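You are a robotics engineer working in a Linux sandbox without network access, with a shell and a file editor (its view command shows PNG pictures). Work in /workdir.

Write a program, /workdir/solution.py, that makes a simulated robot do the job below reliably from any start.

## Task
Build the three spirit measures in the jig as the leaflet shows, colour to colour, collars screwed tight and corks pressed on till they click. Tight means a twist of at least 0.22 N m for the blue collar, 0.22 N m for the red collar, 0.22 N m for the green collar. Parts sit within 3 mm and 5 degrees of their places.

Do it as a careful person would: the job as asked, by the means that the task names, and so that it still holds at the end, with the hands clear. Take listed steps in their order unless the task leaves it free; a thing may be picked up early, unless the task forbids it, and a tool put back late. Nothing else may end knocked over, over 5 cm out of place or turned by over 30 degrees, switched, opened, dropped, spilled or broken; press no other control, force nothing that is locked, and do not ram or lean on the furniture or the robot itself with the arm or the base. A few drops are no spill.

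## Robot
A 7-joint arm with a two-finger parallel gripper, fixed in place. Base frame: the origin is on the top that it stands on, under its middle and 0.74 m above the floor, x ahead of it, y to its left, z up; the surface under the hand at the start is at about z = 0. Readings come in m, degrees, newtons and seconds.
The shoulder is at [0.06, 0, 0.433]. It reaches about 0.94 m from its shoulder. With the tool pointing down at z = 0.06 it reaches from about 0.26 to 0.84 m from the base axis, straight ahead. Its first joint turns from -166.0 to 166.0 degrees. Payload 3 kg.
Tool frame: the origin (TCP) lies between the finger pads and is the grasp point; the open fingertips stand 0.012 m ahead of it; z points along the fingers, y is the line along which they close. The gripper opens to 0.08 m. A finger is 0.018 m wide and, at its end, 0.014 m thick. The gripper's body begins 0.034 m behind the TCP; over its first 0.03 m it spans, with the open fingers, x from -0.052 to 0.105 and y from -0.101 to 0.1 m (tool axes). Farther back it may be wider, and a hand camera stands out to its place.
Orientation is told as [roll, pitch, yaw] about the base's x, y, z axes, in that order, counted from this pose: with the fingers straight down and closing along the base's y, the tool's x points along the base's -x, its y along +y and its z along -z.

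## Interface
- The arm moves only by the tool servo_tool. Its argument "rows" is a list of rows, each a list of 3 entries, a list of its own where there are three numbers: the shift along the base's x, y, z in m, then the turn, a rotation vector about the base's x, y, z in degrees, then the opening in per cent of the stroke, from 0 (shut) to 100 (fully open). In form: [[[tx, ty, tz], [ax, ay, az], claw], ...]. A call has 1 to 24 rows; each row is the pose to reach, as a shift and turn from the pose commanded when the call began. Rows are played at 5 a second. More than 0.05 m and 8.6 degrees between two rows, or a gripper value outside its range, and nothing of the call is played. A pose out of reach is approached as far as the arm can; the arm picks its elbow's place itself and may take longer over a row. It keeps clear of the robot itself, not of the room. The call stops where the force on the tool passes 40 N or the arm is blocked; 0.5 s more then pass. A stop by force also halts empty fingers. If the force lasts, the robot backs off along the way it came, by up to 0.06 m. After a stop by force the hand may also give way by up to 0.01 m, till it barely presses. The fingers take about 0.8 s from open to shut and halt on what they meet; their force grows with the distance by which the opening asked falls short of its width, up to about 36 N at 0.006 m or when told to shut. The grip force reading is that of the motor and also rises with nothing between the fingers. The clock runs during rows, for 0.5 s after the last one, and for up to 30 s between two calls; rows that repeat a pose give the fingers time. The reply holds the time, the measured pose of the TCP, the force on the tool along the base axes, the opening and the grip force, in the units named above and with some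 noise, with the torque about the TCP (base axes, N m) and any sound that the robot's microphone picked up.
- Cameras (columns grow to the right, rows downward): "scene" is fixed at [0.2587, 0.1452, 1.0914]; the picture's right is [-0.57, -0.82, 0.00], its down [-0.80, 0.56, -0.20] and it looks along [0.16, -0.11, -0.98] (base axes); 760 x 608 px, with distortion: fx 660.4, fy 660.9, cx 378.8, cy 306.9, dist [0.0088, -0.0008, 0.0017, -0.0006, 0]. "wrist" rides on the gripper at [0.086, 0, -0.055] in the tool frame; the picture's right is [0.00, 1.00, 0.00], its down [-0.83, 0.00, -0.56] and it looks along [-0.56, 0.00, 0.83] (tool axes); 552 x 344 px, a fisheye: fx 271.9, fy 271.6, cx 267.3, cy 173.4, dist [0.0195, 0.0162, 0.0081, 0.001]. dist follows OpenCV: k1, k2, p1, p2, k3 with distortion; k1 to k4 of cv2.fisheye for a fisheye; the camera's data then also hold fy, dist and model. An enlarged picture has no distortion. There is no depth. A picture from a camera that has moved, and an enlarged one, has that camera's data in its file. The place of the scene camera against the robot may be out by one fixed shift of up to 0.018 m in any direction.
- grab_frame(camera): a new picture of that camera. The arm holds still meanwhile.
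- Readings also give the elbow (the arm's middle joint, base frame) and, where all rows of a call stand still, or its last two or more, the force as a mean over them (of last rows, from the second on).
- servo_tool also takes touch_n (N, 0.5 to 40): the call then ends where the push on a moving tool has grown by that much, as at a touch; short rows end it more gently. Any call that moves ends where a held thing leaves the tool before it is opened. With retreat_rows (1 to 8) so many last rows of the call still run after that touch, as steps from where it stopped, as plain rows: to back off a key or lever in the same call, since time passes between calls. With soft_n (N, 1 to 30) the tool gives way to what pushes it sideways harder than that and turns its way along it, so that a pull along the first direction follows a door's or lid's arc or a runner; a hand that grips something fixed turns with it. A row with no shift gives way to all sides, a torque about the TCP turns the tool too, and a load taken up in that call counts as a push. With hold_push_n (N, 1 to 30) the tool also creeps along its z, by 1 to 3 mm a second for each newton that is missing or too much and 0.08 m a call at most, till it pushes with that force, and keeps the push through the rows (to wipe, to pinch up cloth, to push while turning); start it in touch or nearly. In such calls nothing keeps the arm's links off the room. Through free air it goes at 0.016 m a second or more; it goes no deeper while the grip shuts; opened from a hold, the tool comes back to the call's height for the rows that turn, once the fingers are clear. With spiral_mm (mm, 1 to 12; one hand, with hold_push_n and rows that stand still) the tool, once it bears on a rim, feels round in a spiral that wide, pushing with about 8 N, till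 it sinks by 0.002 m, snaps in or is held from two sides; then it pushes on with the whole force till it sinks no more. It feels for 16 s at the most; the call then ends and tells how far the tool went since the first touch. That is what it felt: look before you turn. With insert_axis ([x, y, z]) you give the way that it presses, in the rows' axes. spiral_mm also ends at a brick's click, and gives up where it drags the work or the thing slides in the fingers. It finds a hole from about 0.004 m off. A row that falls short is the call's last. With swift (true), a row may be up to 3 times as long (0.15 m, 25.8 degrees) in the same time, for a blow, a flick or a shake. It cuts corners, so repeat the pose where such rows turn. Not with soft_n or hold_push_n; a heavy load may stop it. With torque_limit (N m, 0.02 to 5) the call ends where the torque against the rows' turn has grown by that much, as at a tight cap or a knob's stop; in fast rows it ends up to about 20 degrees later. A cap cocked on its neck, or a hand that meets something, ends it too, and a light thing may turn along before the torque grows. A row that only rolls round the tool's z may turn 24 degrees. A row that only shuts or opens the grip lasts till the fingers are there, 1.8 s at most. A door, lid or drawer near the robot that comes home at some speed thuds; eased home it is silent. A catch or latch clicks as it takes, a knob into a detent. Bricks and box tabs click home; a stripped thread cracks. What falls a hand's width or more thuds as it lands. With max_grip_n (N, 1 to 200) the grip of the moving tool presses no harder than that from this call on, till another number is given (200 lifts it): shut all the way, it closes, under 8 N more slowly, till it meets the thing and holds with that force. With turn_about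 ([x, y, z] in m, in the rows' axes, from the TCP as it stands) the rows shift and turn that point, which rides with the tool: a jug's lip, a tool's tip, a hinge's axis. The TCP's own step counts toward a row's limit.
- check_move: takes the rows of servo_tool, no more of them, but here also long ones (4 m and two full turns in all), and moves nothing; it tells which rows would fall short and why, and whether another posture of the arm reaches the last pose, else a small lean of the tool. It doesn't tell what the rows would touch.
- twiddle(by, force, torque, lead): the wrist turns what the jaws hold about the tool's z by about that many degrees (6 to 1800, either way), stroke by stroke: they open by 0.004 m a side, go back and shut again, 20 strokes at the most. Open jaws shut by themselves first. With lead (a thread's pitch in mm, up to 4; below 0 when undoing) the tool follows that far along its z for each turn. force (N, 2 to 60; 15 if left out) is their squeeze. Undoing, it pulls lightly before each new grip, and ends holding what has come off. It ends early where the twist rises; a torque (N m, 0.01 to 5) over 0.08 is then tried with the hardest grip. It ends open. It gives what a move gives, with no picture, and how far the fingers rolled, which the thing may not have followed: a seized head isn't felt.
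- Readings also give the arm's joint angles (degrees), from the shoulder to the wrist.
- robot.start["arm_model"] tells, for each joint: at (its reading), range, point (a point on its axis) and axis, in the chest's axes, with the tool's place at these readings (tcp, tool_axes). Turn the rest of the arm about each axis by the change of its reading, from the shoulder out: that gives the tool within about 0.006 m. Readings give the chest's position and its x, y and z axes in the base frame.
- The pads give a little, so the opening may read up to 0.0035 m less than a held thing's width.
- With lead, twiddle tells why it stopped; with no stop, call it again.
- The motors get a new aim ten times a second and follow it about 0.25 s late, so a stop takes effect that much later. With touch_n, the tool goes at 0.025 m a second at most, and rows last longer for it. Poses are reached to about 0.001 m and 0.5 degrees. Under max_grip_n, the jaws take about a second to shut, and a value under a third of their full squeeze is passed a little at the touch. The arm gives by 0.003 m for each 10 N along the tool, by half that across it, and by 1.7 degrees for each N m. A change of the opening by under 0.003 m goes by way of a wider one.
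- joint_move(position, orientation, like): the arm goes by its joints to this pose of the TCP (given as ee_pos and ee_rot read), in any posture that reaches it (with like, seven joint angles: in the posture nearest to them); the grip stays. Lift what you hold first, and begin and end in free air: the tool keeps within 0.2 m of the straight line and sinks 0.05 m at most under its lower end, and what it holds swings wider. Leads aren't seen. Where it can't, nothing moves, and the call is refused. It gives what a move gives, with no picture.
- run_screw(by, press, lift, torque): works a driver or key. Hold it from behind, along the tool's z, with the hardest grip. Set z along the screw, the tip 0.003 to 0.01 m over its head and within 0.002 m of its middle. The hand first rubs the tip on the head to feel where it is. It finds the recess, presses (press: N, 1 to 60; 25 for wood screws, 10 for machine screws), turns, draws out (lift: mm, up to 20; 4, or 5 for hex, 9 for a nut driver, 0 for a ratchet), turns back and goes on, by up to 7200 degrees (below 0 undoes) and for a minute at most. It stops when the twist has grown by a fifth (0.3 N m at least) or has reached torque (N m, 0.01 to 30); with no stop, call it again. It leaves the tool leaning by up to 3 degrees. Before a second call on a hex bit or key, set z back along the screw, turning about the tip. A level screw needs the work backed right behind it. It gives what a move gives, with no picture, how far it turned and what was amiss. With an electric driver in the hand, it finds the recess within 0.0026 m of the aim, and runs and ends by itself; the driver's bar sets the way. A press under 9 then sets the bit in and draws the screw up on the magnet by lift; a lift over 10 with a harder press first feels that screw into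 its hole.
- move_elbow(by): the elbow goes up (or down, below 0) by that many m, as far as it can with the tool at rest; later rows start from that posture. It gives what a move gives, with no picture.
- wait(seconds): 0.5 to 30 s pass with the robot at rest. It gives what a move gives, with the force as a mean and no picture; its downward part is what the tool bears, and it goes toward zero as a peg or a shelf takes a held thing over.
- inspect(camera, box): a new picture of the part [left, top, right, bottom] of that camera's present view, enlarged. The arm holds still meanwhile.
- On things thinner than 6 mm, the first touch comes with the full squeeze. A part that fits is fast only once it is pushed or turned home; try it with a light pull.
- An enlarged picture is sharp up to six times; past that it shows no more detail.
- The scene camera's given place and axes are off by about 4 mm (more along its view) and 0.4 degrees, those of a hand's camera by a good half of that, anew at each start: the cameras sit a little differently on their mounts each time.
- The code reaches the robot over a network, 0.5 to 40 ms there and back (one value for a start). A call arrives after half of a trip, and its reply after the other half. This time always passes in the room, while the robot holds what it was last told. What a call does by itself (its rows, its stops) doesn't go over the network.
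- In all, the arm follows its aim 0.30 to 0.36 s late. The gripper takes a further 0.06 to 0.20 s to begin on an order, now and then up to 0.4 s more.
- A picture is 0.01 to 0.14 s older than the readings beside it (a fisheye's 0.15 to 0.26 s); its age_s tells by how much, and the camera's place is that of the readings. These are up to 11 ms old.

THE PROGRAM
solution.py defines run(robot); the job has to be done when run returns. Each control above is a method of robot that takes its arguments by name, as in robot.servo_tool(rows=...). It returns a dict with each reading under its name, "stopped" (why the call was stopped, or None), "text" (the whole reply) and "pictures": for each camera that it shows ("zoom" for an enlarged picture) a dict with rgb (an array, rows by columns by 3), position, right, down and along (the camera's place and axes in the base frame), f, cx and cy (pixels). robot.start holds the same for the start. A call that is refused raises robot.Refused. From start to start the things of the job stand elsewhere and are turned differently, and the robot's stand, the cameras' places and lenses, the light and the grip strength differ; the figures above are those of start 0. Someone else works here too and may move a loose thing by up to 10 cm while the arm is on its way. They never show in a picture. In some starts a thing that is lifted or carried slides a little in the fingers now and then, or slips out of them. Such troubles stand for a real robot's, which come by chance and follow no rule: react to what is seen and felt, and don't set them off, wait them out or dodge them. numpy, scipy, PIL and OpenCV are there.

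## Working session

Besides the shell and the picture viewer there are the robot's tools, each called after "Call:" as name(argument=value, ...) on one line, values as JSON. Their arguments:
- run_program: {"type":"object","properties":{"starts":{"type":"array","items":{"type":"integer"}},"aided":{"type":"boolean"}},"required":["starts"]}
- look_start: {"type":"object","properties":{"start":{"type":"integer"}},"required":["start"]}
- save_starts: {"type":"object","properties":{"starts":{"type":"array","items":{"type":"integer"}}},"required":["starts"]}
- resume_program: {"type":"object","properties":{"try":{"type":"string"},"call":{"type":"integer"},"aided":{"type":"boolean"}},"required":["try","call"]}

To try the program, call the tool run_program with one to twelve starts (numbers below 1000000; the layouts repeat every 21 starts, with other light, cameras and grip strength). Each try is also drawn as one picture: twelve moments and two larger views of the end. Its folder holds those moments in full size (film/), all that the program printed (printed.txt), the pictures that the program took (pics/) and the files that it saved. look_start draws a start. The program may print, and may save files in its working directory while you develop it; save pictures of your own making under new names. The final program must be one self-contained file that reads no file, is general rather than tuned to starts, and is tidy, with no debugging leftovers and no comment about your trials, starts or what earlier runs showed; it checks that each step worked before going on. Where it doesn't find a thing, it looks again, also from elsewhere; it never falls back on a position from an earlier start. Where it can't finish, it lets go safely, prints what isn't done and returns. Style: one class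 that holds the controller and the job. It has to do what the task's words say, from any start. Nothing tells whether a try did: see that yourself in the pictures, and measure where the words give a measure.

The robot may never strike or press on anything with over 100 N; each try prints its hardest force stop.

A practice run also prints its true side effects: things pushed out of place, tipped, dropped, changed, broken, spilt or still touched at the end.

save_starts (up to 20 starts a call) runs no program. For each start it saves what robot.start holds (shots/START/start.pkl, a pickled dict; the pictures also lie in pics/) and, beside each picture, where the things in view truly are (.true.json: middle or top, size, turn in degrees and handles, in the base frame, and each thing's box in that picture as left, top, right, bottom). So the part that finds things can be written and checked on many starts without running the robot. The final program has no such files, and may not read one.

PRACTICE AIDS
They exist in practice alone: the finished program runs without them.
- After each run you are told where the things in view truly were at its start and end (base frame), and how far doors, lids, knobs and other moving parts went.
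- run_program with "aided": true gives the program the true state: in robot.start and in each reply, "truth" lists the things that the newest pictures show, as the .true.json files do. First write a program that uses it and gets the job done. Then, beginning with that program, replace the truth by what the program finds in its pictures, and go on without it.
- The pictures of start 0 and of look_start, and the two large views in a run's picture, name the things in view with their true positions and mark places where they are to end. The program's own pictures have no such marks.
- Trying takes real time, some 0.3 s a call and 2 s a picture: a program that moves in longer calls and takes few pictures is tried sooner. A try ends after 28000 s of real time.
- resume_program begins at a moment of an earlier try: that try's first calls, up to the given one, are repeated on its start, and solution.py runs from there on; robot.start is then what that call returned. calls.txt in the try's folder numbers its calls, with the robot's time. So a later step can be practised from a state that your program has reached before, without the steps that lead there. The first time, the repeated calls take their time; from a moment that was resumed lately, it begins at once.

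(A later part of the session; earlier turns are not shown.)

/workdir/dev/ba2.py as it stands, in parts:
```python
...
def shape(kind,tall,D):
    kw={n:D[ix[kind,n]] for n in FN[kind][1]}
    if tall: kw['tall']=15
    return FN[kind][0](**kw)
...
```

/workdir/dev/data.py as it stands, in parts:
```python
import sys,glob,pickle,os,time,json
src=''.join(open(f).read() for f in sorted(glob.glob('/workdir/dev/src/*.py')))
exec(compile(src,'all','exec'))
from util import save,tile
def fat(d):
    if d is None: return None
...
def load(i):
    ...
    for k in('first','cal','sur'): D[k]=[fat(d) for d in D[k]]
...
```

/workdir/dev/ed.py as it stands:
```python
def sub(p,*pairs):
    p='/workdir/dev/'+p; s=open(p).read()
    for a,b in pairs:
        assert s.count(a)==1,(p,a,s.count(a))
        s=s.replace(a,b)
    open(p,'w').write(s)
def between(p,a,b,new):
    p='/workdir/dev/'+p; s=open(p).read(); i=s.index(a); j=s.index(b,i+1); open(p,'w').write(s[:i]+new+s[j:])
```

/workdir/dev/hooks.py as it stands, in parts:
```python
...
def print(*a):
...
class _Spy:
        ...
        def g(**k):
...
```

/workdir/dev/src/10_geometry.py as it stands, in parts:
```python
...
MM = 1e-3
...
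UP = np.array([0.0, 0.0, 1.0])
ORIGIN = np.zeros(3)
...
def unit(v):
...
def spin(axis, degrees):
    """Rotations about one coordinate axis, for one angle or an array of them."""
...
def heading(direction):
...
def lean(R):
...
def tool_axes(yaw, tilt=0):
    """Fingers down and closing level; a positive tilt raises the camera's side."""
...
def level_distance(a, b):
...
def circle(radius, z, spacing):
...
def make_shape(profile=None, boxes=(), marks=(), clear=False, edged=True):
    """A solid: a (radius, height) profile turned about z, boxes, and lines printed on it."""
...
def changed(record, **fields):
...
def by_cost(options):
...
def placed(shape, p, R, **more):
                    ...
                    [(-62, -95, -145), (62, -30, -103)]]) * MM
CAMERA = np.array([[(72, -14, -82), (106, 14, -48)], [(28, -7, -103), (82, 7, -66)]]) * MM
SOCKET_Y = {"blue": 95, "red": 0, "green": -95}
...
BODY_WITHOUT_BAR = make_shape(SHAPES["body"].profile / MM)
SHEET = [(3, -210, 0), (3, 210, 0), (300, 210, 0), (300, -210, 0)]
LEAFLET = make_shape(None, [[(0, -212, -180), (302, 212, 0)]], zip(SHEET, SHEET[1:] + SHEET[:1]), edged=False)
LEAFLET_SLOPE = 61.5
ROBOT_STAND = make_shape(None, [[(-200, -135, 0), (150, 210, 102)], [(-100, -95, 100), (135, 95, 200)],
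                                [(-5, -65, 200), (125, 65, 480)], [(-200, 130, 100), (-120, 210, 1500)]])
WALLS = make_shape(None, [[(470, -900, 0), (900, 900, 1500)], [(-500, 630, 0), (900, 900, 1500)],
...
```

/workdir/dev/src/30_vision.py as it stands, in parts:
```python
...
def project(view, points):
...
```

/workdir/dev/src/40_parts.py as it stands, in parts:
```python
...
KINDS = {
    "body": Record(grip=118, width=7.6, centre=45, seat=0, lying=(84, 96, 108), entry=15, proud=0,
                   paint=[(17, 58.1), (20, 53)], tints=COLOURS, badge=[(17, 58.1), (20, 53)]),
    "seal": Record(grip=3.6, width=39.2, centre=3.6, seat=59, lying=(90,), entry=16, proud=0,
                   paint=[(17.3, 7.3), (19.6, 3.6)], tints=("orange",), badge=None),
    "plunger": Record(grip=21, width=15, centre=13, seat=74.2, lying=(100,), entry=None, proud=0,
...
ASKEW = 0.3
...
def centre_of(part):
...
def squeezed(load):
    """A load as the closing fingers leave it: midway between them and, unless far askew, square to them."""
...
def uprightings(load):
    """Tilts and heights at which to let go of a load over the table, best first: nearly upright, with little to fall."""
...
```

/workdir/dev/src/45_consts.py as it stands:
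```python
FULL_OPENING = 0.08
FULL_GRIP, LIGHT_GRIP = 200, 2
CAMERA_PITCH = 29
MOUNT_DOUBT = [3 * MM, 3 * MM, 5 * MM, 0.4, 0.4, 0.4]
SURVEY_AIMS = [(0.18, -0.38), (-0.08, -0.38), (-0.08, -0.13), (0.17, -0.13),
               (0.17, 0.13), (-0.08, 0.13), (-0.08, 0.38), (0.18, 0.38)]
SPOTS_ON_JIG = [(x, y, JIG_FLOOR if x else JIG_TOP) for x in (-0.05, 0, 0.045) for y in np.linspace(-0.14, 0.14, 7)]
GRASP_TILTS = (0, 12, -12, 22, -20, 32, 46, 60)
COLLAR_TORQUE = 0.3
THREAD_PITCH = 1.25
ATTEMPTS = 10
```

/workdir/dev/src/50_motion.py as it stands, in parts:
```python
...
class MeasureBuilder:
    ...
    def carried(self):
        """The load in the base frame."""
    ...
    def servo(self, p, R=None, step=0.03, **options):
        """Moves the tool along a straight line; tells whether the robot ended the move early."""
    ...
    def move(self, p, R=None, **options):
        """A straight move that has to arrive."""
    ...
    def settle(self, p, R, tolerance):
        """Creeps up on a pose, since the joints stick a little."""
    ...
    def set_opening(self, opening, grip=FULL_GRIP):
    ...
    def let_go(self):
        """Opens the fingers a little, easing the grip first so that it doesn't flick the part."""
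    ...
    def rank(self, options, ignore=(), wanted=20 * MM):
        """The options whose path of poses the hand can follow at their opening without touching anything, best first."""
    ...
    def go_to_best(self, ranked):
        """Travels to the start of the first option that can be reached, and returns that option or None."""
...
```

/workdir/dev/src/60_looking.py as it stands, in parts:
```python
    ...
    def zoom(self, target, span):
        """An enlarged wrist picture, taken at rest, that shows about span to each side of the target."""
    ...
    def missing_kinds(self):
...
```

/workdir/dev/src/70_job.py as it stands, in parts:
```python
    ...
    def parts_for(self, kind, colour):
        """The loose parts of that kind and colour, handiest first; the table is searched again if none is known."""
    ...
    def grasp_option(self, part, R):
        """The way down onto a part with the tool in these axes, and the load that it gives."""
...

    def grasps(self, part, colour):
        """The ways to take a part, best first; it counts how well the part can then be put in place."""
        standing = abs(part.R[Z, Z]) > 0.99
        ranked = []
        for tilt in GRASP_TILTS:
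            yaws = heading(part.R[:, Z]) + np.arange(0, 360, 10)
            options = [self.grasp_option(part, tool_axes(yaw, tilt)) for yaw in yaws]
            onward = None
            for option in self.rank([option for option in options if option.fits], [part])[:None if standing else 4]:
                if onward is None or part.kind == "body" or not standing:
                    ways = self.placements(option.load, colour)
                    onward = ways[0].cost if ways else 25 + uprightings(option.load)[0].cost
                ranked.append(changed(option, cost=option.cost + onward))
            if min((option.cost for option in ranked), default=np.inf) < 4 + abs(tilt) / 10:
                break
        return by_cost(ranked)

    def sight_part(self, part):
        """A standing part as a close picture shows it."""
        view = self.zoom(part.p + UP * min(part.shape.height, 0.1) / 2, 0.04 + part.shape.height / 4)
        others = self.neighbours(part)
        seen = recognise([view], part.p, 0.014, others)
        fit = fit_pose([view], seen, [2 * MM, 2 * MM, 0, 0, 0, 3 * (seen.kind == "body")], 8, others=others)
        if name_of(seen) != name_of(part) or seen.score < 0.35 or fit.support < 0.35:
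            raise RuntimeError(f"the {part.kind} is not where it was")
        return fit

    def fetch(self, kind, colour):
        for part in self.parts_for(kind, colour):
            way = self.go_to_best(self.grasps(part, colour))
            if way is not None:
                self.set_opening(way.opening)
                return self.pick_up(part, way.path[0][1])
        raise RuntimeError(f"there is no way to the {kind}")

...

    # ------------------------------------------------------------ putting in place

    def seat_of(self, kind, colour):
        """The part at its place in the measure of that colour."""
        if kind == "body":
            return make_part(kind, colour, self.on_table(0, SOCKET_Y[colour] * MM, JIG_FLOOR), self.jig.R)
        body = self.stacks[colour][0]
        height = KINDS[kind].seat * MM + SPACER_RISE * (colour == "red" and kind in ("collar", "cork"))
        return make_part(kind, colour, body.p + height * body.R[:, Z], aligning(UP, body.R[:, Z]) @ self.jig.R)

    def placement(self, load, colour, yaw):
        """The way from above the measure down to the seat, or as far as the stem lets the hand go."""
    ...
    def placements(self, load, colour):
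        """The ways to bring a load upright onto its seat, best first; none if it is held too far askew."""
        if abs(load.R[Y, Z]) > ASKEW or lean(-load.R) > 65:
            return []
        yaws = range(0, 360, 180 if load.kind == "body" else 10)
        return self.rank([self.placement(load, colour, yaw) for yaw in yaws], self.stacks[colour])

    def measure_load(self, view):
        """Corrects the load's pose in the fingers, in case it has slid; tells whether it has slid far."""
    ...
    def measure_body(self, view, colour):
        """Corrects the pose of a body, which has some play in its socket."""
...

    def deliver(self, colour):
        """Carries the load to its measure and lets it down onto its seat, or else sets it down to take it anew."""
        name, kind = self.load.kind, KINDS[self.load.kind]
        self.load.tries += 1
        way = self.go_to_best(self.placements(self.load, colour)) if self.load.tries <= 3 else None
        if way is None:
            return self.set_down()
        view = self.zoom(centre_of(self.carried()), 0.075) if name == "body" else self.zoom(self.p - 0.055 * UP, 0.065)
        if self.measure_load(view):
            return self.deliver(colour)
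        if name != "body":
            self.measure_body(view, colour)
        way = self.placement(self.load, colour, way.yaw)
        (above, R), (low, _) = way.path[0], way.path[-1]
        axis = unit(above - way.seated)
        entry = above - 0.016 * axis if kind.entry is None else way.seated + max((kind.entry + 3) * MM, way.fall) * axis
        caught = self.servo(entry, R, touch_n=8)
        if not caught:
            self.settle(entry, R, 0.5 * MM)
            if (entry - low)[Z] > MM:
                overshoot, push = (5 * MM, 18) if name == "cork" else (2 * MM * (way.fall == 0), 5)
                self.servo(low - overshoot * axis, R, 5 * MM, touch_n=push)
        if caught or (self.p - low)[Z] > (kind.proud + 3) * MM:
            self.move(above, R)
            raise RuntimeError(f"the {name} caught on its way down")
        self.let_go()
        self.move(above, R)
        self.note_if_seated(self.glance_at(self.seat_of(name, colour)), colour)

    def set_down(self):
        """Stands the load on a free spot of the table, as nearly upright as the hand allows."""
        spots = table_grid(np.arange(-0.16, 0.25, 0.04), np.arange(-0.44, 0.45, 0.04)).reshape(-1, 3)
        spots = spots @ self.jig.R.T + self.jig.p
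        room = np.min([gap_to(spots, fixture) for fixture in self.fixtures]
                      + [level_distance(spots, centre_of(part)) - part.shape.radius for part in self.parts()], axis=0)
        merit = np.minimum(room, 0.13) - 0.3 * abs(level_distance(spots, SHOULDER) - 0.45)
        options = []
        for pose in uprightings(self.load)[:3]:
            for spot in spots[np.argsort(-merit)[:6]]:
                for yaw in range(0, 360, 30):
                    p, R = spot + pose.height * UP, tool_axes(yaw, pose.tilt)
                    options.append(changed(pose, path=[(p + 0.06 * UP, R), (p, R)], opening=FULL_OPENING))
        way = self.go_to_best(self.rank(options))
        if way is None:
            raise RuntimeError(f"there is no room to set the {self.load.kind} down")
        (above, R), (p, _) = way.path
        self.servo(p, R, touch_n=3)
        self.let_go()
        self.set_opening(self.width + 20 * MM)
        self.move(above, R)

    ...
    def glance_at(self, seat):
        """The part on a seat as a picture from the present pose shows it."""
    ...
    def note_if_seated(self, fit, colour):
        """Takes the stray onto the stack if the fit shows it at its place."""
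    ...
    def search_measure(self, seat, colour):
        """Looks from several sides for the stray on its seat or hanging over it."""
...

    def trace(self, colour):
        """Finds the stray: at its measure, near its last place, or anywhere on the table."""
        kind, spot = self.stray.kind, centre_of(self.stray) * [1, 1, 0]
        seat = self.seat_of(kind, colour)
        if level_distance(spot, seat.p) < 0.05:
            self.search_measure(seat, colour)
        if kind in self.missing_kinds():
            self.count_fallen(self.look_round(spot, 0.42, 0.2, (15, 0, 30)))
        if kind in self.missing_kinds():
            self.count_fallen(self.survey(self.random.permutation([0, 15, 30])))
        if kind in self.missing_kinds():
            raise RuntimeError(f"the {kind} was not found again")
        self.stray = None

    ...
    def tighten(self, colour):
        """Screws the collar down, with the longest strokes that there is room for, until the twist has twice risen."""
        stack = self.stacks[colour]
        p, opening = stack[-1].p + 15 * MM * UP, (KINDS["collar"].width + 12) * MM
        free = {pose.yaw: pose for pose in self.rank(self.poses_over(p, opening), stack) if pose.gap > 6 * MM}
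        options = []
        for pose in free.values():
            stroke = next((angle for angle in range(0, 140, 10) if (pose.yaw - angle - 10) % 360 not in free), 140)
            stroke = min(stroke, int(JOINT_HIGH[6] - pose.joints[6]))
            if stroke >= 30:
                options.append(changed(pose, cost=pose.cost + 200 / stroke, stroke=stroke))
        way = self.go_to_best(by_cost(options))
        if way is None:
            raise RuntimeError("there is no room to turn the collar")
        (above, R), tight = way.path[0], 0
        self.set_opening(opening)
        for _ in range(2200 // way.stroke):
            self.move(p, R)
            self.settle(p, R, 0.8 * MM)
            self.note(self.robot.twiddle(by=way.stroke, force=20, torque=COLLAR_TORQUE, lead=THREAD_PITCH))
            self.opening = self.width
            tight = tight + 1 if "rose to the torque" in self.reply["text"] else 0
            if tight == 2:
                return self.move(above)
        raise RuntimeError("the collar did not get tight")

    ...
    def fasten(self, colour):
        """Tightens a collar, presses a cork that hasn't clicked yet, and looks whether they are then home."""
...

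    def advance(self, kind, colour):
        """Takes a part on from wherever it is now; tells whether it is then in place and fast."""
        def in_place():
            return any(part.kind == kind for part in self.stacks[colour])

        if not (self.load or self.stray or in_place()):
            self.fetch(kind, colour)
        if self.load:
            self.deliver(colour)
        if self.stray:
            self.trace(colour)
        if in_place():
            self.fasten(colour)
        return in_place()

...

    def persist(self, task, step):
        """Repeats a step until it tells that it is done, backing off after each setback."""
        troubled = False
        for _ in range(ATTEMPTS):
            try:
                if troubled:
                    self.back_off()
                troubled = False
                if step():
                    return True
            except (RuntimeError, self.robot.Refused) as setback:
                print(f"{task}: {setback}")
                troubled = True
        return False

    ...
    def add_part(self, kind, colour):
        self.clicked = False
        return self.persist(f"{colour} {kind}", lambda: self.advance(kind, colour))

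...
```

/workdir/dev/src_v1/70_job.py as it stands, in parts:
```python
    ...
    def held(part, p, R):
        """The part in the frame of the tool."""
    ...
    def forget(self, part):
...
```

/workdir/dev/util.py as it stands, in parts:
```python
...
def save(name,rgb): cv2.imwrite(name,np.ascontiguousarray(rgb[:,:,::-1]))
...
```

View /tmp/a.png

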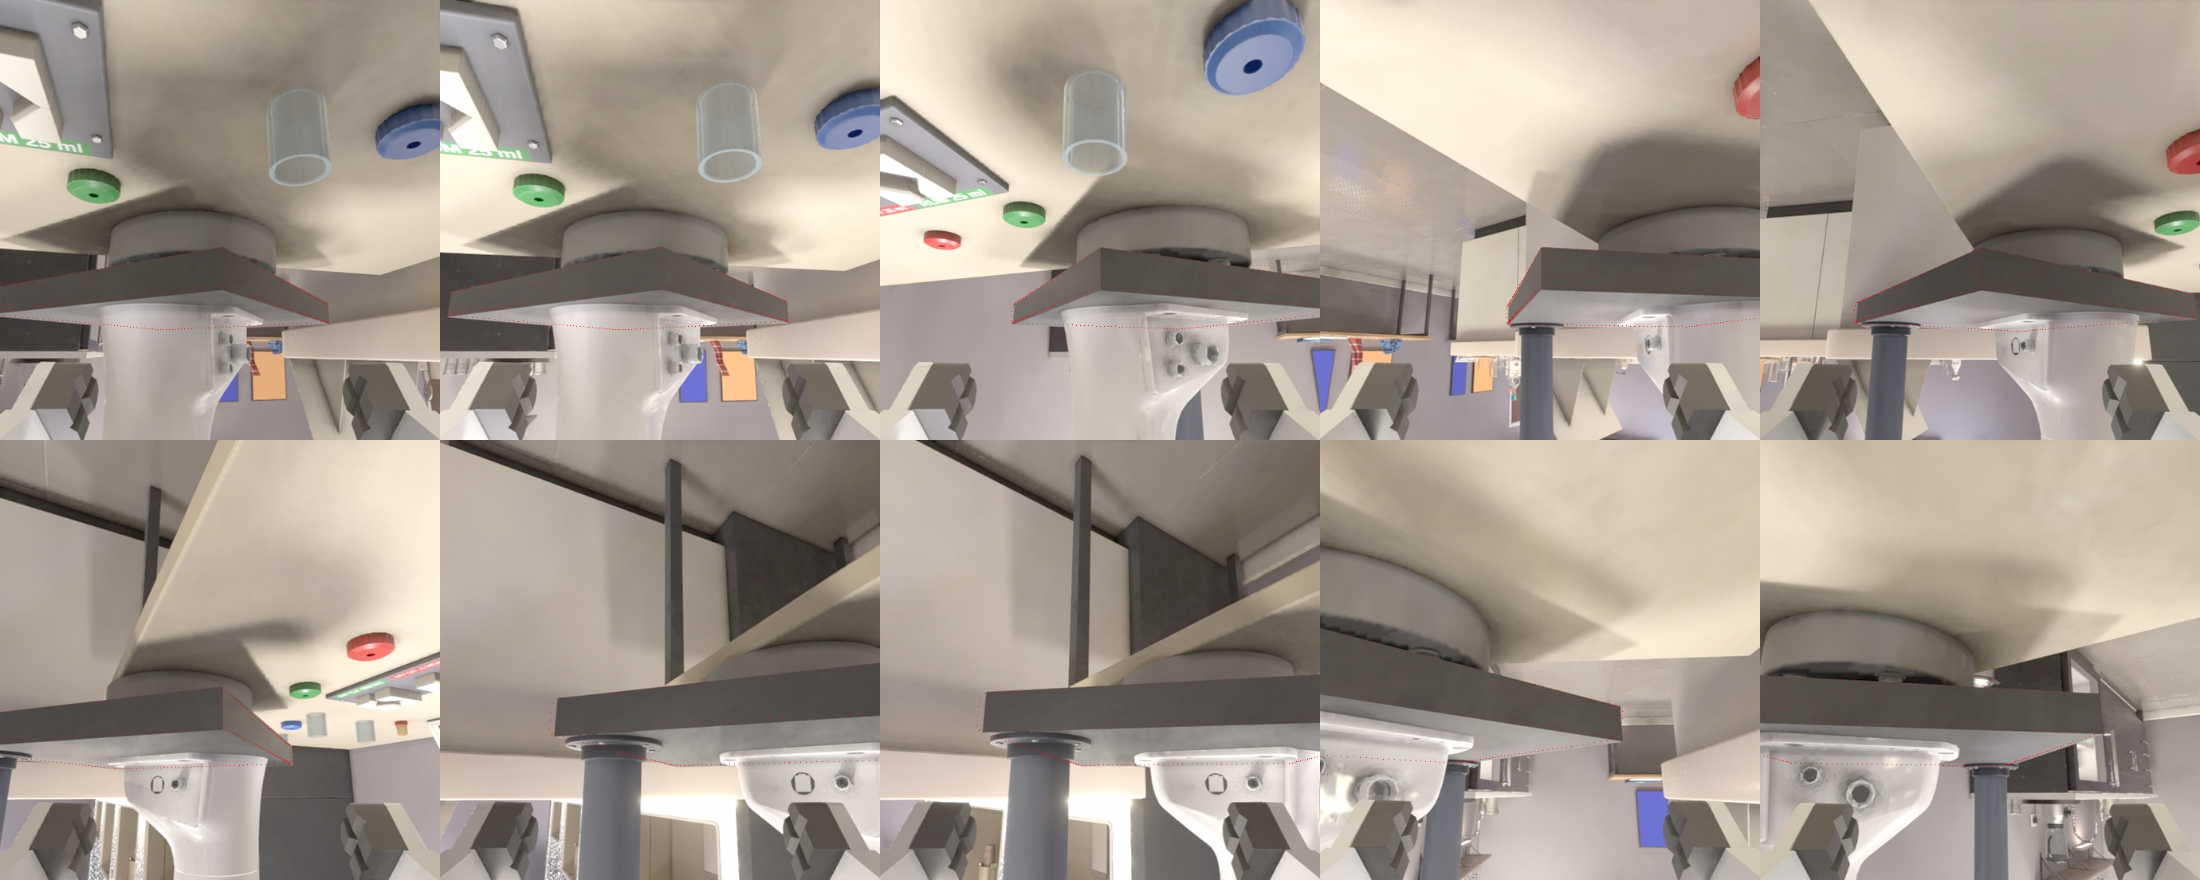

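```bash
cd /workdir/dev && python - <<'E'
from ed import *
sub('src/10_geometry.py',('''ROBOT_STAND = make_shape(None, [[(-200, -135, 0), (150, 210, 102)], [(-100, -95, 100), (135, 95, 200)],
                                [(-5, -65, 200), (125, 65, 480)], [(-200, 130, 100), (-120, 210, 1500)]])''',
'''ROBOT_STAND = make_shape(None, [[(-115, -115, 0), (115, 115, 70)], [(-200, -131, 69), (147, 215, 101)],
                                [(-100, -95, 100), (135, 95, 200)], [(-5, -65, 200), (125, 65, 480)],
                                [(-200, 130, 100), (-120, 210, 1500)]])'''),
('''CAMERA = np.array([[(72, -14, -82), (106, 14, -48)], [(28, -7, -103), (82, 7, -66)]]) * MM''',
'''CAMERA = np.array([[(72, -14, -81), (96, 14, -49)], [(90, -14, -76), (106, 14, -58)],
                   [(28, -7, -103), (82, 7, -66)]]) * MM'''))
E
cat >> off.py <<'E'
_b=builder
def builder(*a):
    s=_b(*a); return s
E
python t8.py | cut -c1-150; cat > t14.py <<'E'
from data import *
V=[fat(d) for d in pickle.load(open('/workdir/runs/024_start5/ped.pkl','rb'))]
ims=[]
for v in [V[i] for i in (0,2,4,5,8,9)]:
    im=(255*(v.rgb/255)**0.6).astype(np.uint8)
    for r,c in ((.1,(255,0,0)),(.12,(0,0,255))):
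        for u in project(v,circle(r,0,.008)): cv2.circle(im,tuple(np.round(u).astype(int)),1,c,-1)
    ims.append(im[100:450])
save('/tmp/a.png',np.vstack([np.hstack(ims[:3]),np.hstack(ims[3:])]))
E
python t14.py
```

```text
[ 0.184 -0.021  0.   ]
empty
-40  -95 -85 -85-115 -94 -74 -61 -47 -47 -44 -34 -25 -17 -14 -14 -11  -8  -8  -8  -8  -8 -10 -14 -21 -29 -37 -46 -55 -58 -59 -71-106-111 -85 -95-101
-34    , -84 -72-113 -93 -61 -49 -49 -49 -49 -39 -28 -17 -15 -14 -14  -6  -6  -3  -3  -3 -13 -16 -24 -32 -39 -48 -49 -50 -51 -78-110-107 -88   ,   ,
-28    ,   ,   ,-103 -97 -62 -50 -49 -49 -49 -41 -30 -19 -17 -14 -14  -7  -7   2   7  -1 -14 -17 -28 -37 -43 -49 -49 -49 -52 -81-100   ,   ,   ,   ,
-24    .   .   ,   , -83 -60 -51 -49 -49 -48 -46 -34 -22 -16 -15 -15  -5  -0   2   3  -4 -15 -23 -33 -41 -45 -48 -49 -49 -57 -75   ,   ,   .   .   .
-20    .   .   .   ,   , -58 -49 -49 -48 -48 -48 -38 -25 -16 -16 -16  -8  -1   2  -1  -6 -19 -30 -39 -45 -47 -48 -49 -50 -50   ,   ,   .   .   .   .
-12    .   .   .   ,   ,   , -50 -50 -49 -49 -49 -44 -29 -17 -14 -14 -13  -9  -6  -9 -20 -33 -41 -46 -46 -49 -49 -50 -50 -50   ,   ,   .   .   .   .
  0  -49 -49 -49 -38 -35 -46 -50 -50 -49 -50 -50 -49 -40 -33 -19 -15 -15 -17 -15 -29 -42 -47 -47 -47 -50 -49 -49 -49 -49 -49 -47 -47 -47 -49 -49 -49
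 12  -43 -44 -42 -37 -27 -37 -45 -49 -49 -50 -50 -50   ,   ,   .   .   .   .   .   .   .   ,   , -50 -50 -50 -49 -49 -49 -46 -46 -41 -34 -37 -42 -44
 22  -28 -29 -28 -24 -21 -30 -40 -47 -48 -48 -48 -58 -47   ,   ,   .   .   .   .   .   ,   ,   , -59 -48 -48 -48 -48 -48 -47 -43 -27 -19 -24 -28 -29
 27  -19 -21 -20 -17 -17 -28 -38 -45 -49 -50 -50 -54 -83-100   ,   ,   ,   .   ,   ,   ,-100 -83 -59 -52 -50 -50 -49 -46 -43 -34 -19 -14 -17 -20 -21
 32  -10 -12 -11 -14 -17 -28 -35 -43 -50 -50 -50 -50 -77-104-104   ,   ,   ,   ,   , -68-113 -85 -55 -50 -50 -50 -50 -44 -39 -25 -17 -14 -14 -11 -12
 39    3   1   1 -12 -15 -24 -32 -40 -47 -52 -55 -55 -73-108-114 -83 -97 -97 -97 -83 -83 -69 -50 -50 -49 -48 -48 -46 -41 -27 -17 -14 -14 -10   1   1
 46    1   1   7  -8 -15 -20 -28 -37 -58 -58 -77 -78 -94-113-109-109-100-100-100-100 -83 -59 -49 -49 -49 -48 -47 -43 -29 -22 -16 -15 -15  -6   1   1
 52   -1   1   1  -4 -15 -16 -25 -35 -45 -46 -76 -74 -89-112-111-107-105-105-105-105 -78 -52 -49 -49 -49 -49 -42 -33 -27 -19 -15 -15 -15  -3  -1  -1
built
-40  -95 -85 -85-115 -94 -74 -61 -47 -47 -44 -34 -25 -21 -21 -27 -41 -37 -23 -20 -18 -17 -17 -14 -21 -29 -37 -46 -55 -58 -59 -71-106-111 -85 -95-101
-34    , -84 -72-113 -93 -61 -49 -49 -49 -49 -39 -28 -21 -21 -19 -27 -25 -16  -8  -3 -12 -25 -16 -24 -32 -39 -48 -49 -50 -51 -78-110-107 -88   ,   ,
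-28    ,   ,   ,-103 -97 -62 -50 -49 -49 -49 -41 -30 -21 -18 -14 -14 -10 -52 -63 -62 -42 -16 -17 -28 -37 -43 -49 -49 -49 -52 -81-100   ,   ,   ,   ,
-24    .   .   ,   , -83 -60 -51 -49 -49 -48 -46 -34 -22 -16 -15 -15 -12 -29 -63 -50 -35 -15 -23 -33 -41 -45 -48 -49 -49 -57 -75   ,   ,   .   .   .
-20    .   .   .   ,   , -58 -49 -49 -48 -48 -48 -38 -25 -16 -16 -16 -20 -17 -58  -5  -6 -19 -30 -39 -45 -47 -48 -49 -50 -50   ,   ,   .   .   .   .
-12    .   .   .   ,   ,   , -50 -50 -49 -49 -49 -44 -29 -17 -14 -17 -21 -22 -21 -12 -20 -33 -41 -46 -46 -49 -49 -50 -50 -50   ,   ,   .   .   .   .
  0  -49 -49 -49 -38 -35 -46 -50 -50 -49 -50 -50 -49 -40 -33 -19 -15 -15 -17 -15 -29 -42 -47 -47 -47 -50 -49 -49 -49 -49 -49 -47 -47 -47 -49 -49 -49
 12  -43 -44 -42 -37 -27 -37 -45 -49 -49 -50 -50 -50   ,   ,   .   .   .   .   .   .   .   ,   , -50 -50 -50 -49 -49 -49 -46 -46 -41 -34 -37 -42 -44
 22  -62 -48 -28 -24 -21 -30 -40 -47 -48 -48 -48 -58 -47   ,   ,   .   .   .   .   .   ,   ,   , -59 -48 -48 -48 -48 -48 -47 -43 -27 -19 -24 -31 -43
 27  -60 -60 -42 -17 -17 -28 -38 -45 -49 -50 -50 -54 -83-100   ,   ,   ,   .   ,   ,   ,-100 -83 -59 -52 -50 -50 -49 -46 -43 -34 -19 -18 -17 -32 -51
 32  -60 -63 -43 -21 -17 -28 -35 -43 -50 -50 -50 -50 -77-104-104   ,   ,   ,   ,   , -68-113 -85 -55 -50 -50 -50 -50 -44 -39 -25 -25 -42 -39 -26 -43
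 39  -21 -21 -21 -14 -15 -24 -32 -40 -47 -52 -55 -55 -73-108-114 -83 -97 -97 -97 -83 -83 -69 -50 -50 -49 -48 -48 -46 -41 -27 -17 -15 -26 -39 -36 -21
 46  -41 -39 -21 -16 -15 -20 -28 -37 -58 -58 -77 -78 -94-113-109-109-100-100-100-100 -83 -59 -49 -49 -49 -48 -47 -43 -29 -22 -16 -15 -31 -40 -36 -29
 52  -57 -54 -29 -16 -19 -16 -25 -35 -45 -46 -76 -74 -89-112-111-107-105-105-105-105 -78 -52 -49 -49 -49 -49 -42 -33 -27 -22 -20 -16 -33 -33 -33 -38
```

View /tmp/a.png

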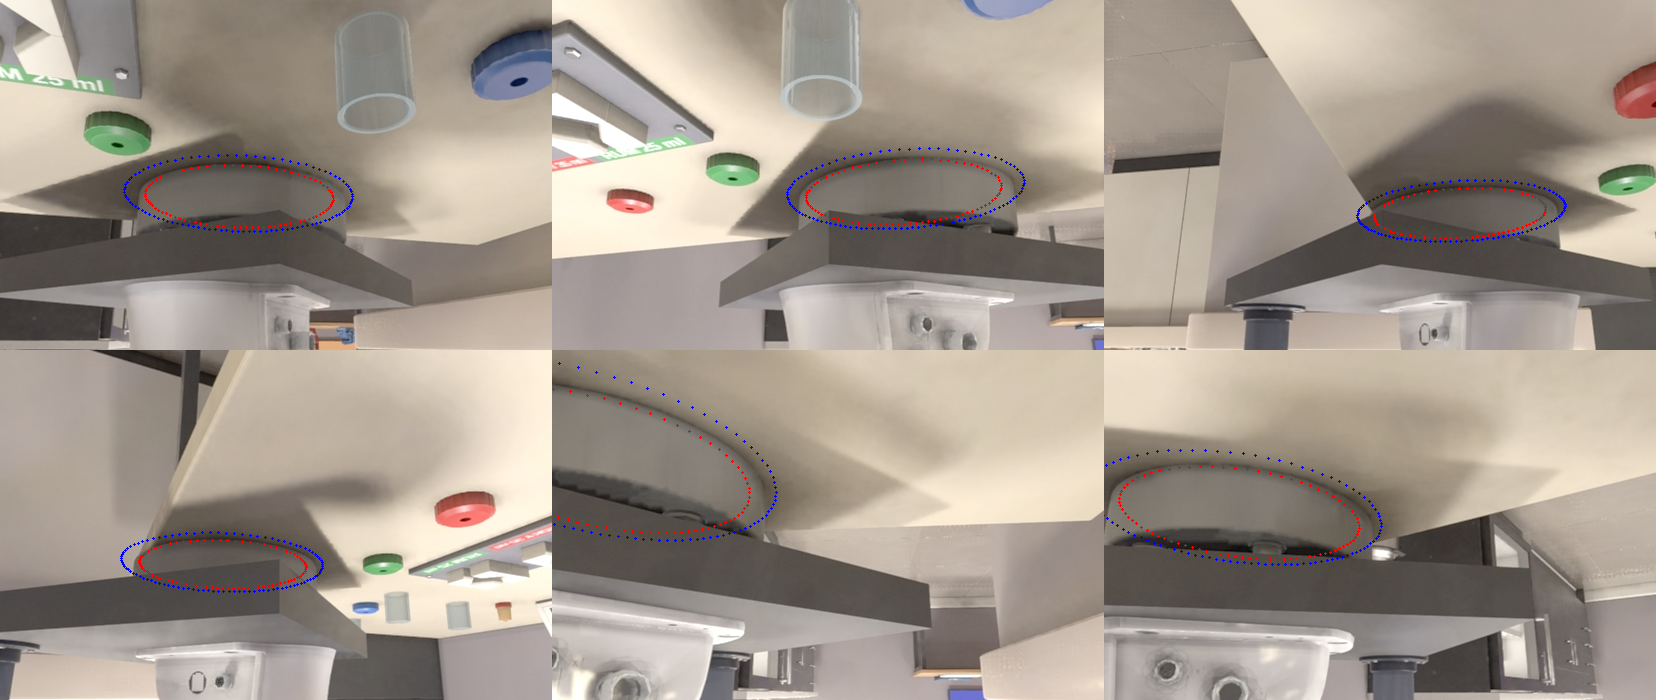

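```bash
cd /workdir/runs && for i in 1 3 5 7; do awk '/===== blue seal/,/===== blue plunger/' 022_start$i/log.txt | grep -v "sight_part\|recognise\|way fetch\| at \[" | cut -c1-190; echo; done | head -120
```

```text
[130 262] ===== blue seal call 130
[145 309]     way deliver 18 cost 0.4 gap 47 tilt 46 fall 0 [ 67  31   0 113  -9  82  -8]
[147 310]     fit013 measure_load seal p [-12.4  -0.   11.4] d [-0.2 -0.  -0.1] rot [-0.1  0.  -0. ] sup 0.97
[147 310]     fit014 measure_body body p [265.4 395.2   8. ] d [0.4 0.3 0. ] rot [ 0.   0.1 -0.2] sup 0.76
[151 319] servo_tool STOP stopped in row 6: touch None [0.265, 0.3948, 0.0838] [0.1, -0.6, 1.7] 0.0374
[151 319]   let go seal  [265, 395, 71] lean 0 force [0.1, -0.6, 1.7] w 0.0374
[156 325]     fit015 glance_at seal p [265.1 395.3  66.6] d [-0.4  0.1 -0.4] rot [-1.4 -0.1  0. ] sup 0.93
[156 325] ===== red seal call 156
[166 360]     way deliver 1 cost 3.4 gap 7 tilt 46 fall 0 [ 60  15 -17 139  35  70  16]
[168 361]     fit017 measure_load seal p [-14.2   0.   14.2] d [-2.3  0.   2.7] rot [-0.   0.6 -0. ] sup 0.94
[168 361]     fit018 measure_body body p [265.2 299.6   8. ] d [-0.4 -0.   0. ] rot [-0.  -0.1 -0.3] sup 0.70
[171 369] servo_tool STOP stopped in row 4: touch None [0.2647, 0.2998, 0.0988] [-1.1, 0.0, -0.9] 0.0364
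[172 371] red seal: the seal caught on its way down
[175 375]     way deliver 1 cost 3.5 gap 5 tilt 45 fall 0 [ 45  13  -3 140  32  67  19]
[177 376]     fit019 measure_load seal p [-14.2   0.   14. ] d [-0.  -0.  -0.2] rot [-0.  -1.1 -0. ] sup 0.92
[177 376]     fit020 measure_body body p [265.3 299.7   8. ] d [0.1 0.1 0. ] rot [ 0.  -0.1  0.1] sup 0.70
[194 400] servo_tool STOP stopped in row 4: touch None [0.2661, 0.3009, 0.0996] [0.1, -0.2, -1.1] 0.0364
[195 401] red seal: the seal caught on its way down
[198 406]     way deliver 1 cost 3.1 gap 6 tilt 46 fall 0 [ 43  14  -1 139  32  68  19]
[200 407]     fit021 measure_load seal p [-14.2   0.   14. ] d [ 0.  0. -0.] rot [-0.  -0.1 -0. ] sup 0.92
[200 407]     fit022 measure_body body p [265.4 299.7   8. ] d [0.1 0.  0. ] rot [-0.   0.1 -0.1] sup 0.77
[209 422] servo_tool STOP stopped in row 4: touch None [0.2661, 0.3012, 0.0997] [0.4, -0.9, -0.5] 0.0364
[210 424] red seal: the seal caught on its way down
[214 434]     way set_down 170 cost 0.4 gap 20 tilt 40 fall 0 [ 70  40   9 120   7  59  13]
[215 437] servo_tool STOP stopped in row 3: touch None [0.1041, 0.4204, 0.0221] [0.0, -0.9, 0.8] 0.0364
[215 437]   let go seal  [105, 422, 6] lean 7 force [0.0, -0.9, 0.8] w 0.0364
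[229 459]     candidates 3 ['seal'] 11 ['seal  [105, 422, 4] lean 0 0.95', 'seal  [200, 311, 28] lean 90 0.00', 'seal  [199, 322, 28] lean 90 -0.04', 'seal  [265, 323, 42] lean 90 -0.34'] lo
[239 495]     fit023 study seal p [105.  421.4   0.6] d [-0.4 -0.5  0.6] rot [ -0.   -0.3 123.8] sup 0.88
[239 495]     search_pose study 3 seal  [105, 421, 4] lean 0 sup 0.88 15s
[239 495]       truth seal ring [0.105, 0.422, 0.004] yaw 165.0 tilt 0
[247 543]     way deliver 1 cost 3.3 gap 6 tilt 46 fall 0 [ 59  15 -16 139  35  69  16]
[249 544]     fit024 measure_load seal p [-10.5  -0.   10.3] d [-0.1 -0.  -0.1] rot [-0. -0. -0.] sup 0.92
[249 544]     fit025 measure_body body p [265.3 299.7   8. ] d [-0.1  0.   0. ] rot [ 0.  -0.  -0.1] sup 0.66
[252 552] servo_tool STOP stopped in row 6: touch None [0.2656, 0.2999, 0.082] [-0.3, -0.6, 2.1] 0.0369
[252 552]   let go seal  [265, 300, 71] lean 0 force [-0.3, -0.6, 2.1] w 0.0369
[257 558]     fit026 glance_at seal p [265.1 299.9  67.4] d [-0.2  0.2  0.4] rot [-0.3  3.2  0. ] sup 0.86
[257 558] ===== green seal call 257
[270 594]     way deliver 9 cost 0.9 gap 23 tilt 46 fall 0 [ 41   9 -10 152  33  63  13]
[272 595]     fit028 measure_load seal p [-11.8  -0.   12. ] d [ 0.2 -0.  -0.2] rot [0.1 0.  0. ] sup 0.96
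[272 595]     fit029 measure_body body p [265.4 205.1   8. ] d [0.2 0.1 0. ] rot [0.1 0.1 0.4] sup 0.75
[279 607] servo_tool STOP stopped in row 4: touch None [0.2653, 0.2059, 0.0969] [-0.7, 0.3, -0.4] 0.0375
[280 609] green seal: the seal caught on its way down
[283 613]     way deliver 9 cost 0.2 gap 23 tilt 46 fall 0 [ 39   9  -8 152  33  63  13]
[285 614]     fit030 measure_load seal p [-11.8  -0.1  11.9] d [-0.  -0.  -0.1] rot [ 0.1 -1.4  0. ] sup 0.95
[285 614]     fit031 measure_body body p [264.8 205.1   8. ] d [-0.6  0.   0. ] rot [ 0.  -0.1 -0.3] sup 0.77
[288 622] servo_tool STOP stopped in row 6: touch None [0.2657, 0.2062, 0.0837] [0.0, -1.0, 0.2] 0.0375
[288 622]   let go seal  [265, 206, 71] lean 0 force [0.0, -1.0, 0.2] w 0.0375
[293 627]     fit032 glance_at seal p [265.  205.9  66.6] d [ 0.2  0.9 -0.4] rot [-0.4  0.9 -0. ] sup 0.90
[293 627] ===== blue plunger call 293

[125 265] ===== blue seal call 125
[143 315]     way deliver 19 cost 0.2 gap 46 tilt 46 fall 0 [ 25  23  -1 128 -30  70 -20]
[145 317]     fit013 measure_load seal p [-11.5  -0.   10.6] d [-0.  -0.   0.1] rot [ 0.  -0.3  0. ] sup 0.95
[145 317]     fit014 measure_body body p [466.5  91.8   8. ] d [-0.  -0.4  0. ] rot [0.1 0.  0.1] sup 0.72
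[149 326] servo_tool STOP stopped in row 6: touch None [0.4666, 0.0911, 0.0825] [0.0, -0.4, 0.8] 0.0379
[149 326]   let go seal  [467, 91, 70] lean 0 force [0.0, -0.4, 0.8] w 0.0379
[154 331]     fit015 glance_at seal p [466.5  91.7  66.6] d [-0.  -0.1 -0.4] rot [-0.6  1.2  0. ] sup 0.87
[154 331] ===== red seal call 154
[165 367]     way deliver 2 cost 3.3 gap 6 tilt 46 fall 0 [ -7  13  -1 142  28  68  16]
[167 368]     fit017 measure_load seal p [-11.5  -0.   11.7] d [ 0.1 -0.  -0. ] rot [0.1 0.  0. ] sup 0.95
[167 368]     fit018 measure_body body p [399.6  25.1   8. ] d [-0.  -0.2  0. ] rot [ 0.  -0.1  0.2] sup 0.82
[170 377] servo_tool STOP stopped in row 6: touch None [0.4008, 0.0253, 0.0835] [-1.1, -0.1, 0.6] 0.0377
[170 377]   let go seal  [401, 26, 71] lean 0 force [-1.1, -0.1, 0.6] w 0.0377
[175 382]     fit019 glance_at seal p [400.3  25.7  66.6] d [ 0.8  0.6 -0.4] rot [-0.2  1.3 -0. ] sup 0.92
[175 382] ===== green seal call 175
[185 420]     way deliver 9 cost 0.5 gap 22 tilt 46 fall 0 [ -8   9 -14 152  28  64  10]
[187 421]     fit021 measure_load seal p [-10.9  -0.   10.6] d [ 0.7 -0.  -0.2] rot [ 0.1 -0.1  0. ] sup 0.95
[187 421]     fit022 measure_body body p [332.9 -42.4   8. ] d [-0.3 -0.3  0. ] rot [ 0.1 -0.1 -0.4] sup 0.77
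[192 430] servo_tool STOP stopped in row 4: touch None [0.3334, -0.0423, 0.0945] [0.6, -0.1, -0.8] 0.0372
[193 432] green seal: the seal caught on its way down
[196 436]     way deliver 8 cost 0.1 gap 23 tilt 46 fall 0 [-12   9 -10 152  28  64  10]
[198 438]     fit023 measure_load seal p [-10.8  -0.   10.6] d [ 0. -0. -0.] rot [0.1 0.1 0. ] sup 0.95
[198 438]     fit024 measure_body body p [333.1 -42.4   8. ] d [0.1 0.  0. ] rot [0.  0.  0.1] sup 0.82
[201 446] servo_tool STOP stopped in row 6: touch None [0.3329, -0.0419, 0.0823] [0.2, -0.7, 1.6] 0.0372
[201 446]   let go seal  [333, -42, 71] lean 0 force [0.2, -0.7, 1.6] w 0.0372
[206 451]     fit025 glance_at seal p [332.9 -41.9  66.6] d [-0.1  0.6 -0.4] rot [0.2 1.  0. ] sup 0.95
[206 451] ===== blue plunger call 206

[119 294] ===== blue seal call 119
[130 332]     way deliver 19 cost 0.3 gap 48 tilt 46 fall 0 [  9  21   8 131 -23  73 -11]
[132 333]     fit013 measure_load seal p [-11.7   0.2  12.1] d [ 0.6  0.2 -0.1] rot [-0.2 -0.1 -0. ] sup 0.98
[132 333]     fit014 measure_body body p [431.   57.2   8. ] d [-0.1  0.5  0. ] rot [-0.  -0.  -0.2] sup 0.79
[135 341] servo_tool STOP stopped in row 6: touch None [0.432, 0.0569, 0.0839] [-0.3, -0.2, 1.3] 0.0373
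[135 341]   let go seal  [432, 57, 71] lean 0 force [-0.3, -0.2, 1.3] w 0.0373
[140 347]     fit015 glance_at seal p [431.2  56.6  67.2] d [ 0.3 -0.6  0.2] rot [-0.4  1.4 -0. ] sup 0.88
[140 347] ===== red seal call 140
[152 386]     way deliver 1 cost 3.2 gap 7 tilt 46 fall 0 [-13   9  -1 147  24  68  13]
[154 388]     fit017 measure_load seal p [-11.8   0.1  11.1] d [ 0.4  0.1 -0.4] rot [ 0.1 -0.2  0. ] sup 0.92
[154 388]     fit018 measure_body body p [364.1 -10.8   8. ] d [-0.   0.4  0. ] rot [ 0.  0. -0.] sup 0.68
[157 396] servo_tool STOP stopped in row 4: touch None [0.3632, -0.0116, 0.0958] [-0.2, 0.2, -0.7] 0.0373
[158 398] red seal: the seal caught on its way down
[161 402]     way deliver 1 cost 2.9 gap 6 tilt 46 fall 0 [-15   9   1 147  24  68  13]
[163 403]     fit019 measure_load seal p [-11.7   0.1  11.1] d [ 0. -0. -0.] rot [0.1 0.1 0. ] sup 0.93
[163 403]     fit020 measure_body body p [363.7 -10.8   8. ] d [-0.4 -0.1  0. ] rot [ 0.1 -0.   0. ] sup 0.71
[166 412] servo_tool STOP stopped in row 6: touch None [0.3638, -0.0116, 0.083] [-0.7, 0.7, 0.7] 0.0373
[166 412]   let go seal  [364, -12, 70] lean 0 force [-0.7, 0.7, 0.7] w 0.0373
[171 418]     fit021 glance_at seal p [363.6 -11.1  68.1] d [-0.1 -0.2  1.1] rot [ 1.6  1.3 -0. ] sup 0.83
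[171 418] ===== green seal call 171
[184 454]     way deliver 9 cost 0.7 gap 22 tilt 46 fall 0 [-12   7 -17 155  22  64   7]
[186 456]     fit023 measure_load seal p [-12.1   0.1  11.2] d [ 0.3  0.1 -0.3] rot [-0.  -0.4 -0. ] sup 0.95
[186 456]     fit024 measure_body body p [297.1 -78.    8. ] d [-0.3 -0.1  0. ] rot [ 0.1 -0.   0.6] sup 0.75
[193 468] servo_tool STOP stopped in row 6: touch None [0.2975, -0.0782, 0.0837] [0.3, -1.0, 0.5] 0.0378
[193 468]   let go seal  [298, -78, 71] lean 0 force [0.3, -1.0, 0.5] w 0.0378
[198 473]     fit025 glance_at seal p [297.5 -78.4  66.7] d [ 0.4 -0.3 -0.3] rot [ 0.7  0.3 -0. ] sup 0.97
[198 473] ===== blue plunger call 198

[162 424] ===== blue seal call 162
[174 459]     way deliver 19 cost 0.5 gap 48 tilt 46 fall 0 [  7  14   9 142 -32  67 -14]
[176 460]     fit014 measure_load seal p [-12.    0.1  12.1] d [ 0.5  0.1 -0.1] rot [ 0.1 -0.   0. ] sup 0.96
[176 460]     fit015 measure_body body p [395.9  21.2   8. ] d [-0.6 -0.   0. ] rot [ 0.  -0.1 -0.3] sup 0.73
[178 467] servo_tool STOP stopped in row 6: touch None [0.3957, 0.0217, 0.0843] [-0.5, -1.2, -0.3] 0.0372
[178 467]   let go seal  [395, 21, 71] lean 0 force [-0.5, -1.2, -0.3] w 0.0372
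[183 472]     fit016 glance_at seal p [395.5  21.8  66.7] d [-0.2  0.6 -0.3] rot [-0.8  0.8  0. ] sup 0.93
[183 472] ===== red seal call 183
[193 505]     way deliver 1 cost 3.0 gap 7 tilt 46 fall 0 [-20   7   0 151  19  67  10]
[195 506]     fit018 measure_load seal p [-11.8   0.2  12.1] d [ 0.5  0.2 -0.4] rot [-0.1 -0.1 -0. ] sup 0.92
[195 506]     fit019 measure_body body p [329.2 -46.7   8. ] d [0.3 0.2 0. ] rot [-0.1  0.  -0.1] sup 0.65
[198 514] servo_tool STOP stopped in row 6: touch None [0.3297, -0.0474, 0.0839] [0.5, 0.2, 1.5] 0.0375
[198 514]   let go seal  [329, -47, 71] lean 0 force [0.5, 0.2, 1.5] w 0.0375
[203 520]     fit020 glance_at seal p [329.4 -46.8  66.9] d [ 0.1 -0.2 -0.1] rot [0.6 1.3 0. ] sup 0.89
```

```bash
cd /workdir/dev && python - <<'E'
from ed import *
sub('src/10_geometry.py',('[[(-115, -115, 0), (115, 115, 70)]','[[(-108, -108, 0), (108, 108, 70)]'),
('SHEET = [','''FINISHED_MEASURES = make_shape(None, [[(-20, y - 20, 0), (20, y + 20, 175)] for y in SOCKET_Y.values()])
SHEET = ['''))
sub('src/45_consts.py',('GRASP_TILTS = (0, 12, -12, 22, -20, 32, 46, 60)','GRASP_TILTS = (0, 12, -12, 22, -20, 32, 46, -28, 39, 60)'),
('COLLAR_TORQUE','FEELING_OFFSETS = [ORIGIN, *spin(Z, np.array([0, 180, 60, 240, 120, 300]))[:, :, X] * 0.8 * MM]\nSAFE_HEIGHT = 0.23\nCOLLAR_TORQUE'))
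between('src/70_job.py','    def grasps(self, part, colour):','    def sight_part','''    def ways_onto(self, part, tilt, ignore):
        yaws = heading(part.R[:, Z]) + np.arange(0, 360, 6)
        options = [self.grasp_option(part, tool_axes(yaw, tilt)) for yaw in yaws]
        return self.rank([option for option in options if option.fits], ignore)

    def grasps(self, part, colour):
        """The ways to take a part, best first; it counts how well the part can then be put in place or set down."""
        standing = abs(part.R[Z, Z]) > 0.99
        ranked = []
        for tilt in GRASP_TILTS:
            onward = None
            for option in self.ways_onto(part, tilt, [part])[:None if standing else 5]:
                if onward is None or part.kind == "body" or not standing:
                    ways = self.placements(option.load, colour)
                    onward = ways[0].cost if ways else 25 + uprightings(option.load)[0].cost
                ranked.append(changed(option, cost=option.cost + onward))
            if min((option.cost for option in ranked), default=np.inf) < 4 + abs(tilt) / 10:
                break
        return by_cost(ranked)

    def hemmed_in(self):
        """The small parts that the hand could hardly take once the measures stand in the jig."""
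        self.fixtures.append(placed(FINISHED_MEASURES, self.jig.p, self.jig.R))
        parts = [part for part in self.loose if part.sure and part.kind != "body" and not any(
            way.gap > 6 * MM for tilt in GRASP_TILTS for way in self.ways_onto(part, tilt, self.loose))]
        self.fixtures.pop()
        return parts

    def crowding(self, part):
        """The loose parts that may be in the way of taking this one, nearest first."""
        near = [other for other in self.loose if other is not part and other.sure
                and level_distance(centre_of(other), centre_of(part)) < 0.06 + other.shape.height]
        return sorted(near, key=lambda other: level_distance(other.p, part.p))

''')
between('src/70_job.py','    def fetch(self','    # ------------------------------------------------------------ putting in place','''    def fetch(self, parts, colour=None):
        """Takes one of the parts for the measure of a colour, or only to move it; tells whether any could be reached."""
        for part in parts:
            way = self.go_to_best(self.grasps(part, colour))
            if way is not None:
                self.set_opening(way.opening)
                self.pick_up(part, way.path[0][1], colour)
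                return True
        return False

    def pick_up(self, part, R, colour):
        self.forget(part)
        self.stray = changed(part, bound_for=colour)
        part = changed(part if part.studied else self.sight_part(part), bound_for=colour)
        (above, _), *_, (p, _) = self.grasp_option(part, R).path
        if np.linalg.norm(above - self.p) > 3 * MM:
            self.move(above, R)
        self.move(p + UP * MM, R, touch_n=10)
        self.settle(p, R, 0.8 * MM)
        self.set_opening(0)
        self.stray, self.load = None, squeezed(held(part, self.p, self.R))
        self.move(above, R)

''')
sub('src/70_job.py',('if abs(load.R[Y, Z]) > ASKEW or lean(-load.R) > 65:','if colour is None or abs(load.R[Y, Z]) > ASKEW or lean(-load.R) > 65:'))
between('src/70_job.py','    def deliver(self','    def set_down','''    def lower(self, way):
        """Lets the load down, trying a little to each side if it catches on a rim; tells whether it got to its seat."""
        kind = KINDS[self.load.kind]
        (above, R), (low, _) = way.path[0], way.path[-1]
        axis = unit(above - way.seated)
        entry = above - 0.016 * axis if kind.entry is None else way.seated + max((kind.entry + 3) * MM, way.fall) * axis
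        overshoot, push = (5 * MM, 18) if self.load.kind == "cork" else (2 * MM * (way.fall == 0), 5)
        for offset in FEELING_OFFSETS[:None if kind.entry else 1]:
            if self.servo(entry + offset, R, touch_n=8):
                break
            self.settle(entry + offset, R, 0.5 * MM)
            if (entry - low)[Z] > MM:
                self.servo(low + offset - overshoot * axis, R, 5 * MM, touch_n=push)
            if (self.p - low)[Z] < (kind.proud + 3) * MM:
                return True
        return False

    def deliver(self):
        """Carries the load to its measure and lets it down onto its seat, or else sets it down to take it anew."""
        name, colour = self.load.kind, self.load.bound_for
        self.load.tries += 1
        way = self.go_to_best(self.placements(self.load, colour)) if self.load.tries <= 3 else None
        if way is None:
            return self.set_down()
        view = self.zoom(centre_of(self.carried()), 0.075) if name == "body" else self.zoom(self.p - 0.055 * UP, 0.065)
        if self.measure_load(view):
            return self.deliver()
        if name != "body":
            self.measure_body(view, colour)
        way = self.placement(self.load, colour, way.yaw)
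        if not self.lower(way):
            self.move(*way.path[0])
            raise RuntimeError(f"the {name} caught on its way down")
        self.let_go()
        self.move(*way.path[0])
        self.note_if_seated(self.glance_at(self.seat_of(name, colour)), colour)

''')
between('src/70_job.py','    def trace(self','        if kind in self.missing_kinds():','''    def trace(self):
        """Finds the stray: at its measure, near its last place, or anywhere on the table."""
        kind, colour, spot = self.stray.kind, self.stray.bound_for, centre_of(self.stray) * [1, 1, 0]
        if colour and level_distance(spot, self.seat_of(kind, colour).p) < 0.05:
            self.search_measure(self.seat_of(kind, colour), colour)
''')
between('src/70_job.py','    def advance(self','    def persist','''    def carry_on(self):
        if self.load:
            self.deliver()
        if self.stray:
            self.trace()

    def make_room(self):
        """Moves a part that the measures would hem in; tells whether there is none left to move."""
        if not (self.load or self.stray or self.fetch(self.hemmed_in())):
            return True
        self.carry_on()
        return False

    def advance(self, kind, colour):
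        """Takes a part on from wherever it is now; tells whether it is then in place and fast."""
        def in_place():
            return any(part.kind == kind for part in self.stacks[colour])

        if not (self.load or self.stray or in_place()):
            parts = self.parts_for(kind, colour)
            if not (self.fetch(parts, colour) or self.fetch(self.crowding(parts[0]))):
                raise RuntimeError(f"there is no way to the {kind}")
        self.carry_on()
        if in_place():
            self.fasten(colour)
        return in_place()

    def back_off(self):
        if self.load is None:
            self.set_opening(self.width + 10 * MM)
        if self.p[Z] < SAFE_HEIGHT:
            self.servo(np.r_[self.p[:Z], SAFE_HEIGHT])

''')
sub('src/70_job.py',('''        self.clicked = False
''','''        if kind == "body":
            self.persist("making room", self.make_room)
        self.clicked = False
'''))
E
cat > t15.py <<'E'
from off import *
import ast
for i in range(10):
    for run in (f'022_start{i}',f'020_start{i}',f'019_start{i}',f'018_start{i}'):
        try: s=builder(run,'body','blue'); break
        except Exception as e: pass
    t=time.process_time(); H=s.hemmed_in(); print(i,run,len(s.loose),'%.0fs'%(time.process_time()-t))
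    for p in H:
        t=time.process_time(); g=s.grasps(p,None); print('   ',p.kind,p.p,[(round(o.cost,1),round(o.gap*1e3),round(lean(-o.path[0][1]))) for o in g[:4]],'%.0fs'%(time.process_time()-t))
E
python t15.py
```

```text
0 018_start0 19 35s
1 022_start1 19 27s
2 020_start2 19 32s
3 022_start3 19 28s
4 020_start4 19 28s
5 022_start5 19 39s
    collar [ 0.184 -0.021  0.   ] [(np.float64(31.7), 7, 28), (np.float64(31.7), 7, 28), (np.float64(32.7), 7, 46), (np.float64(32.8), 2, 20)] 15s
6 020_start6 19 46s
    plunger [0.149 0.254 0.   ] [(np.float64(30.0), 14, 39), (np.float64(30.2), 10, 32), (np.float64(30.4), 11, 39), (np.float64(30.6), 11, 39)] 15s
7 022_start7 19 26s
8 020_start8 19 42s
    tube [0.155 0.248 0.   ] [(np.float64(27.7), 18, 22), (np.float64(27.7), 18, 22), (np.float64(27.7), 18, 22), (np.float64(27.7), 18, 22)] 18s
9 020_start9 19 29s
```

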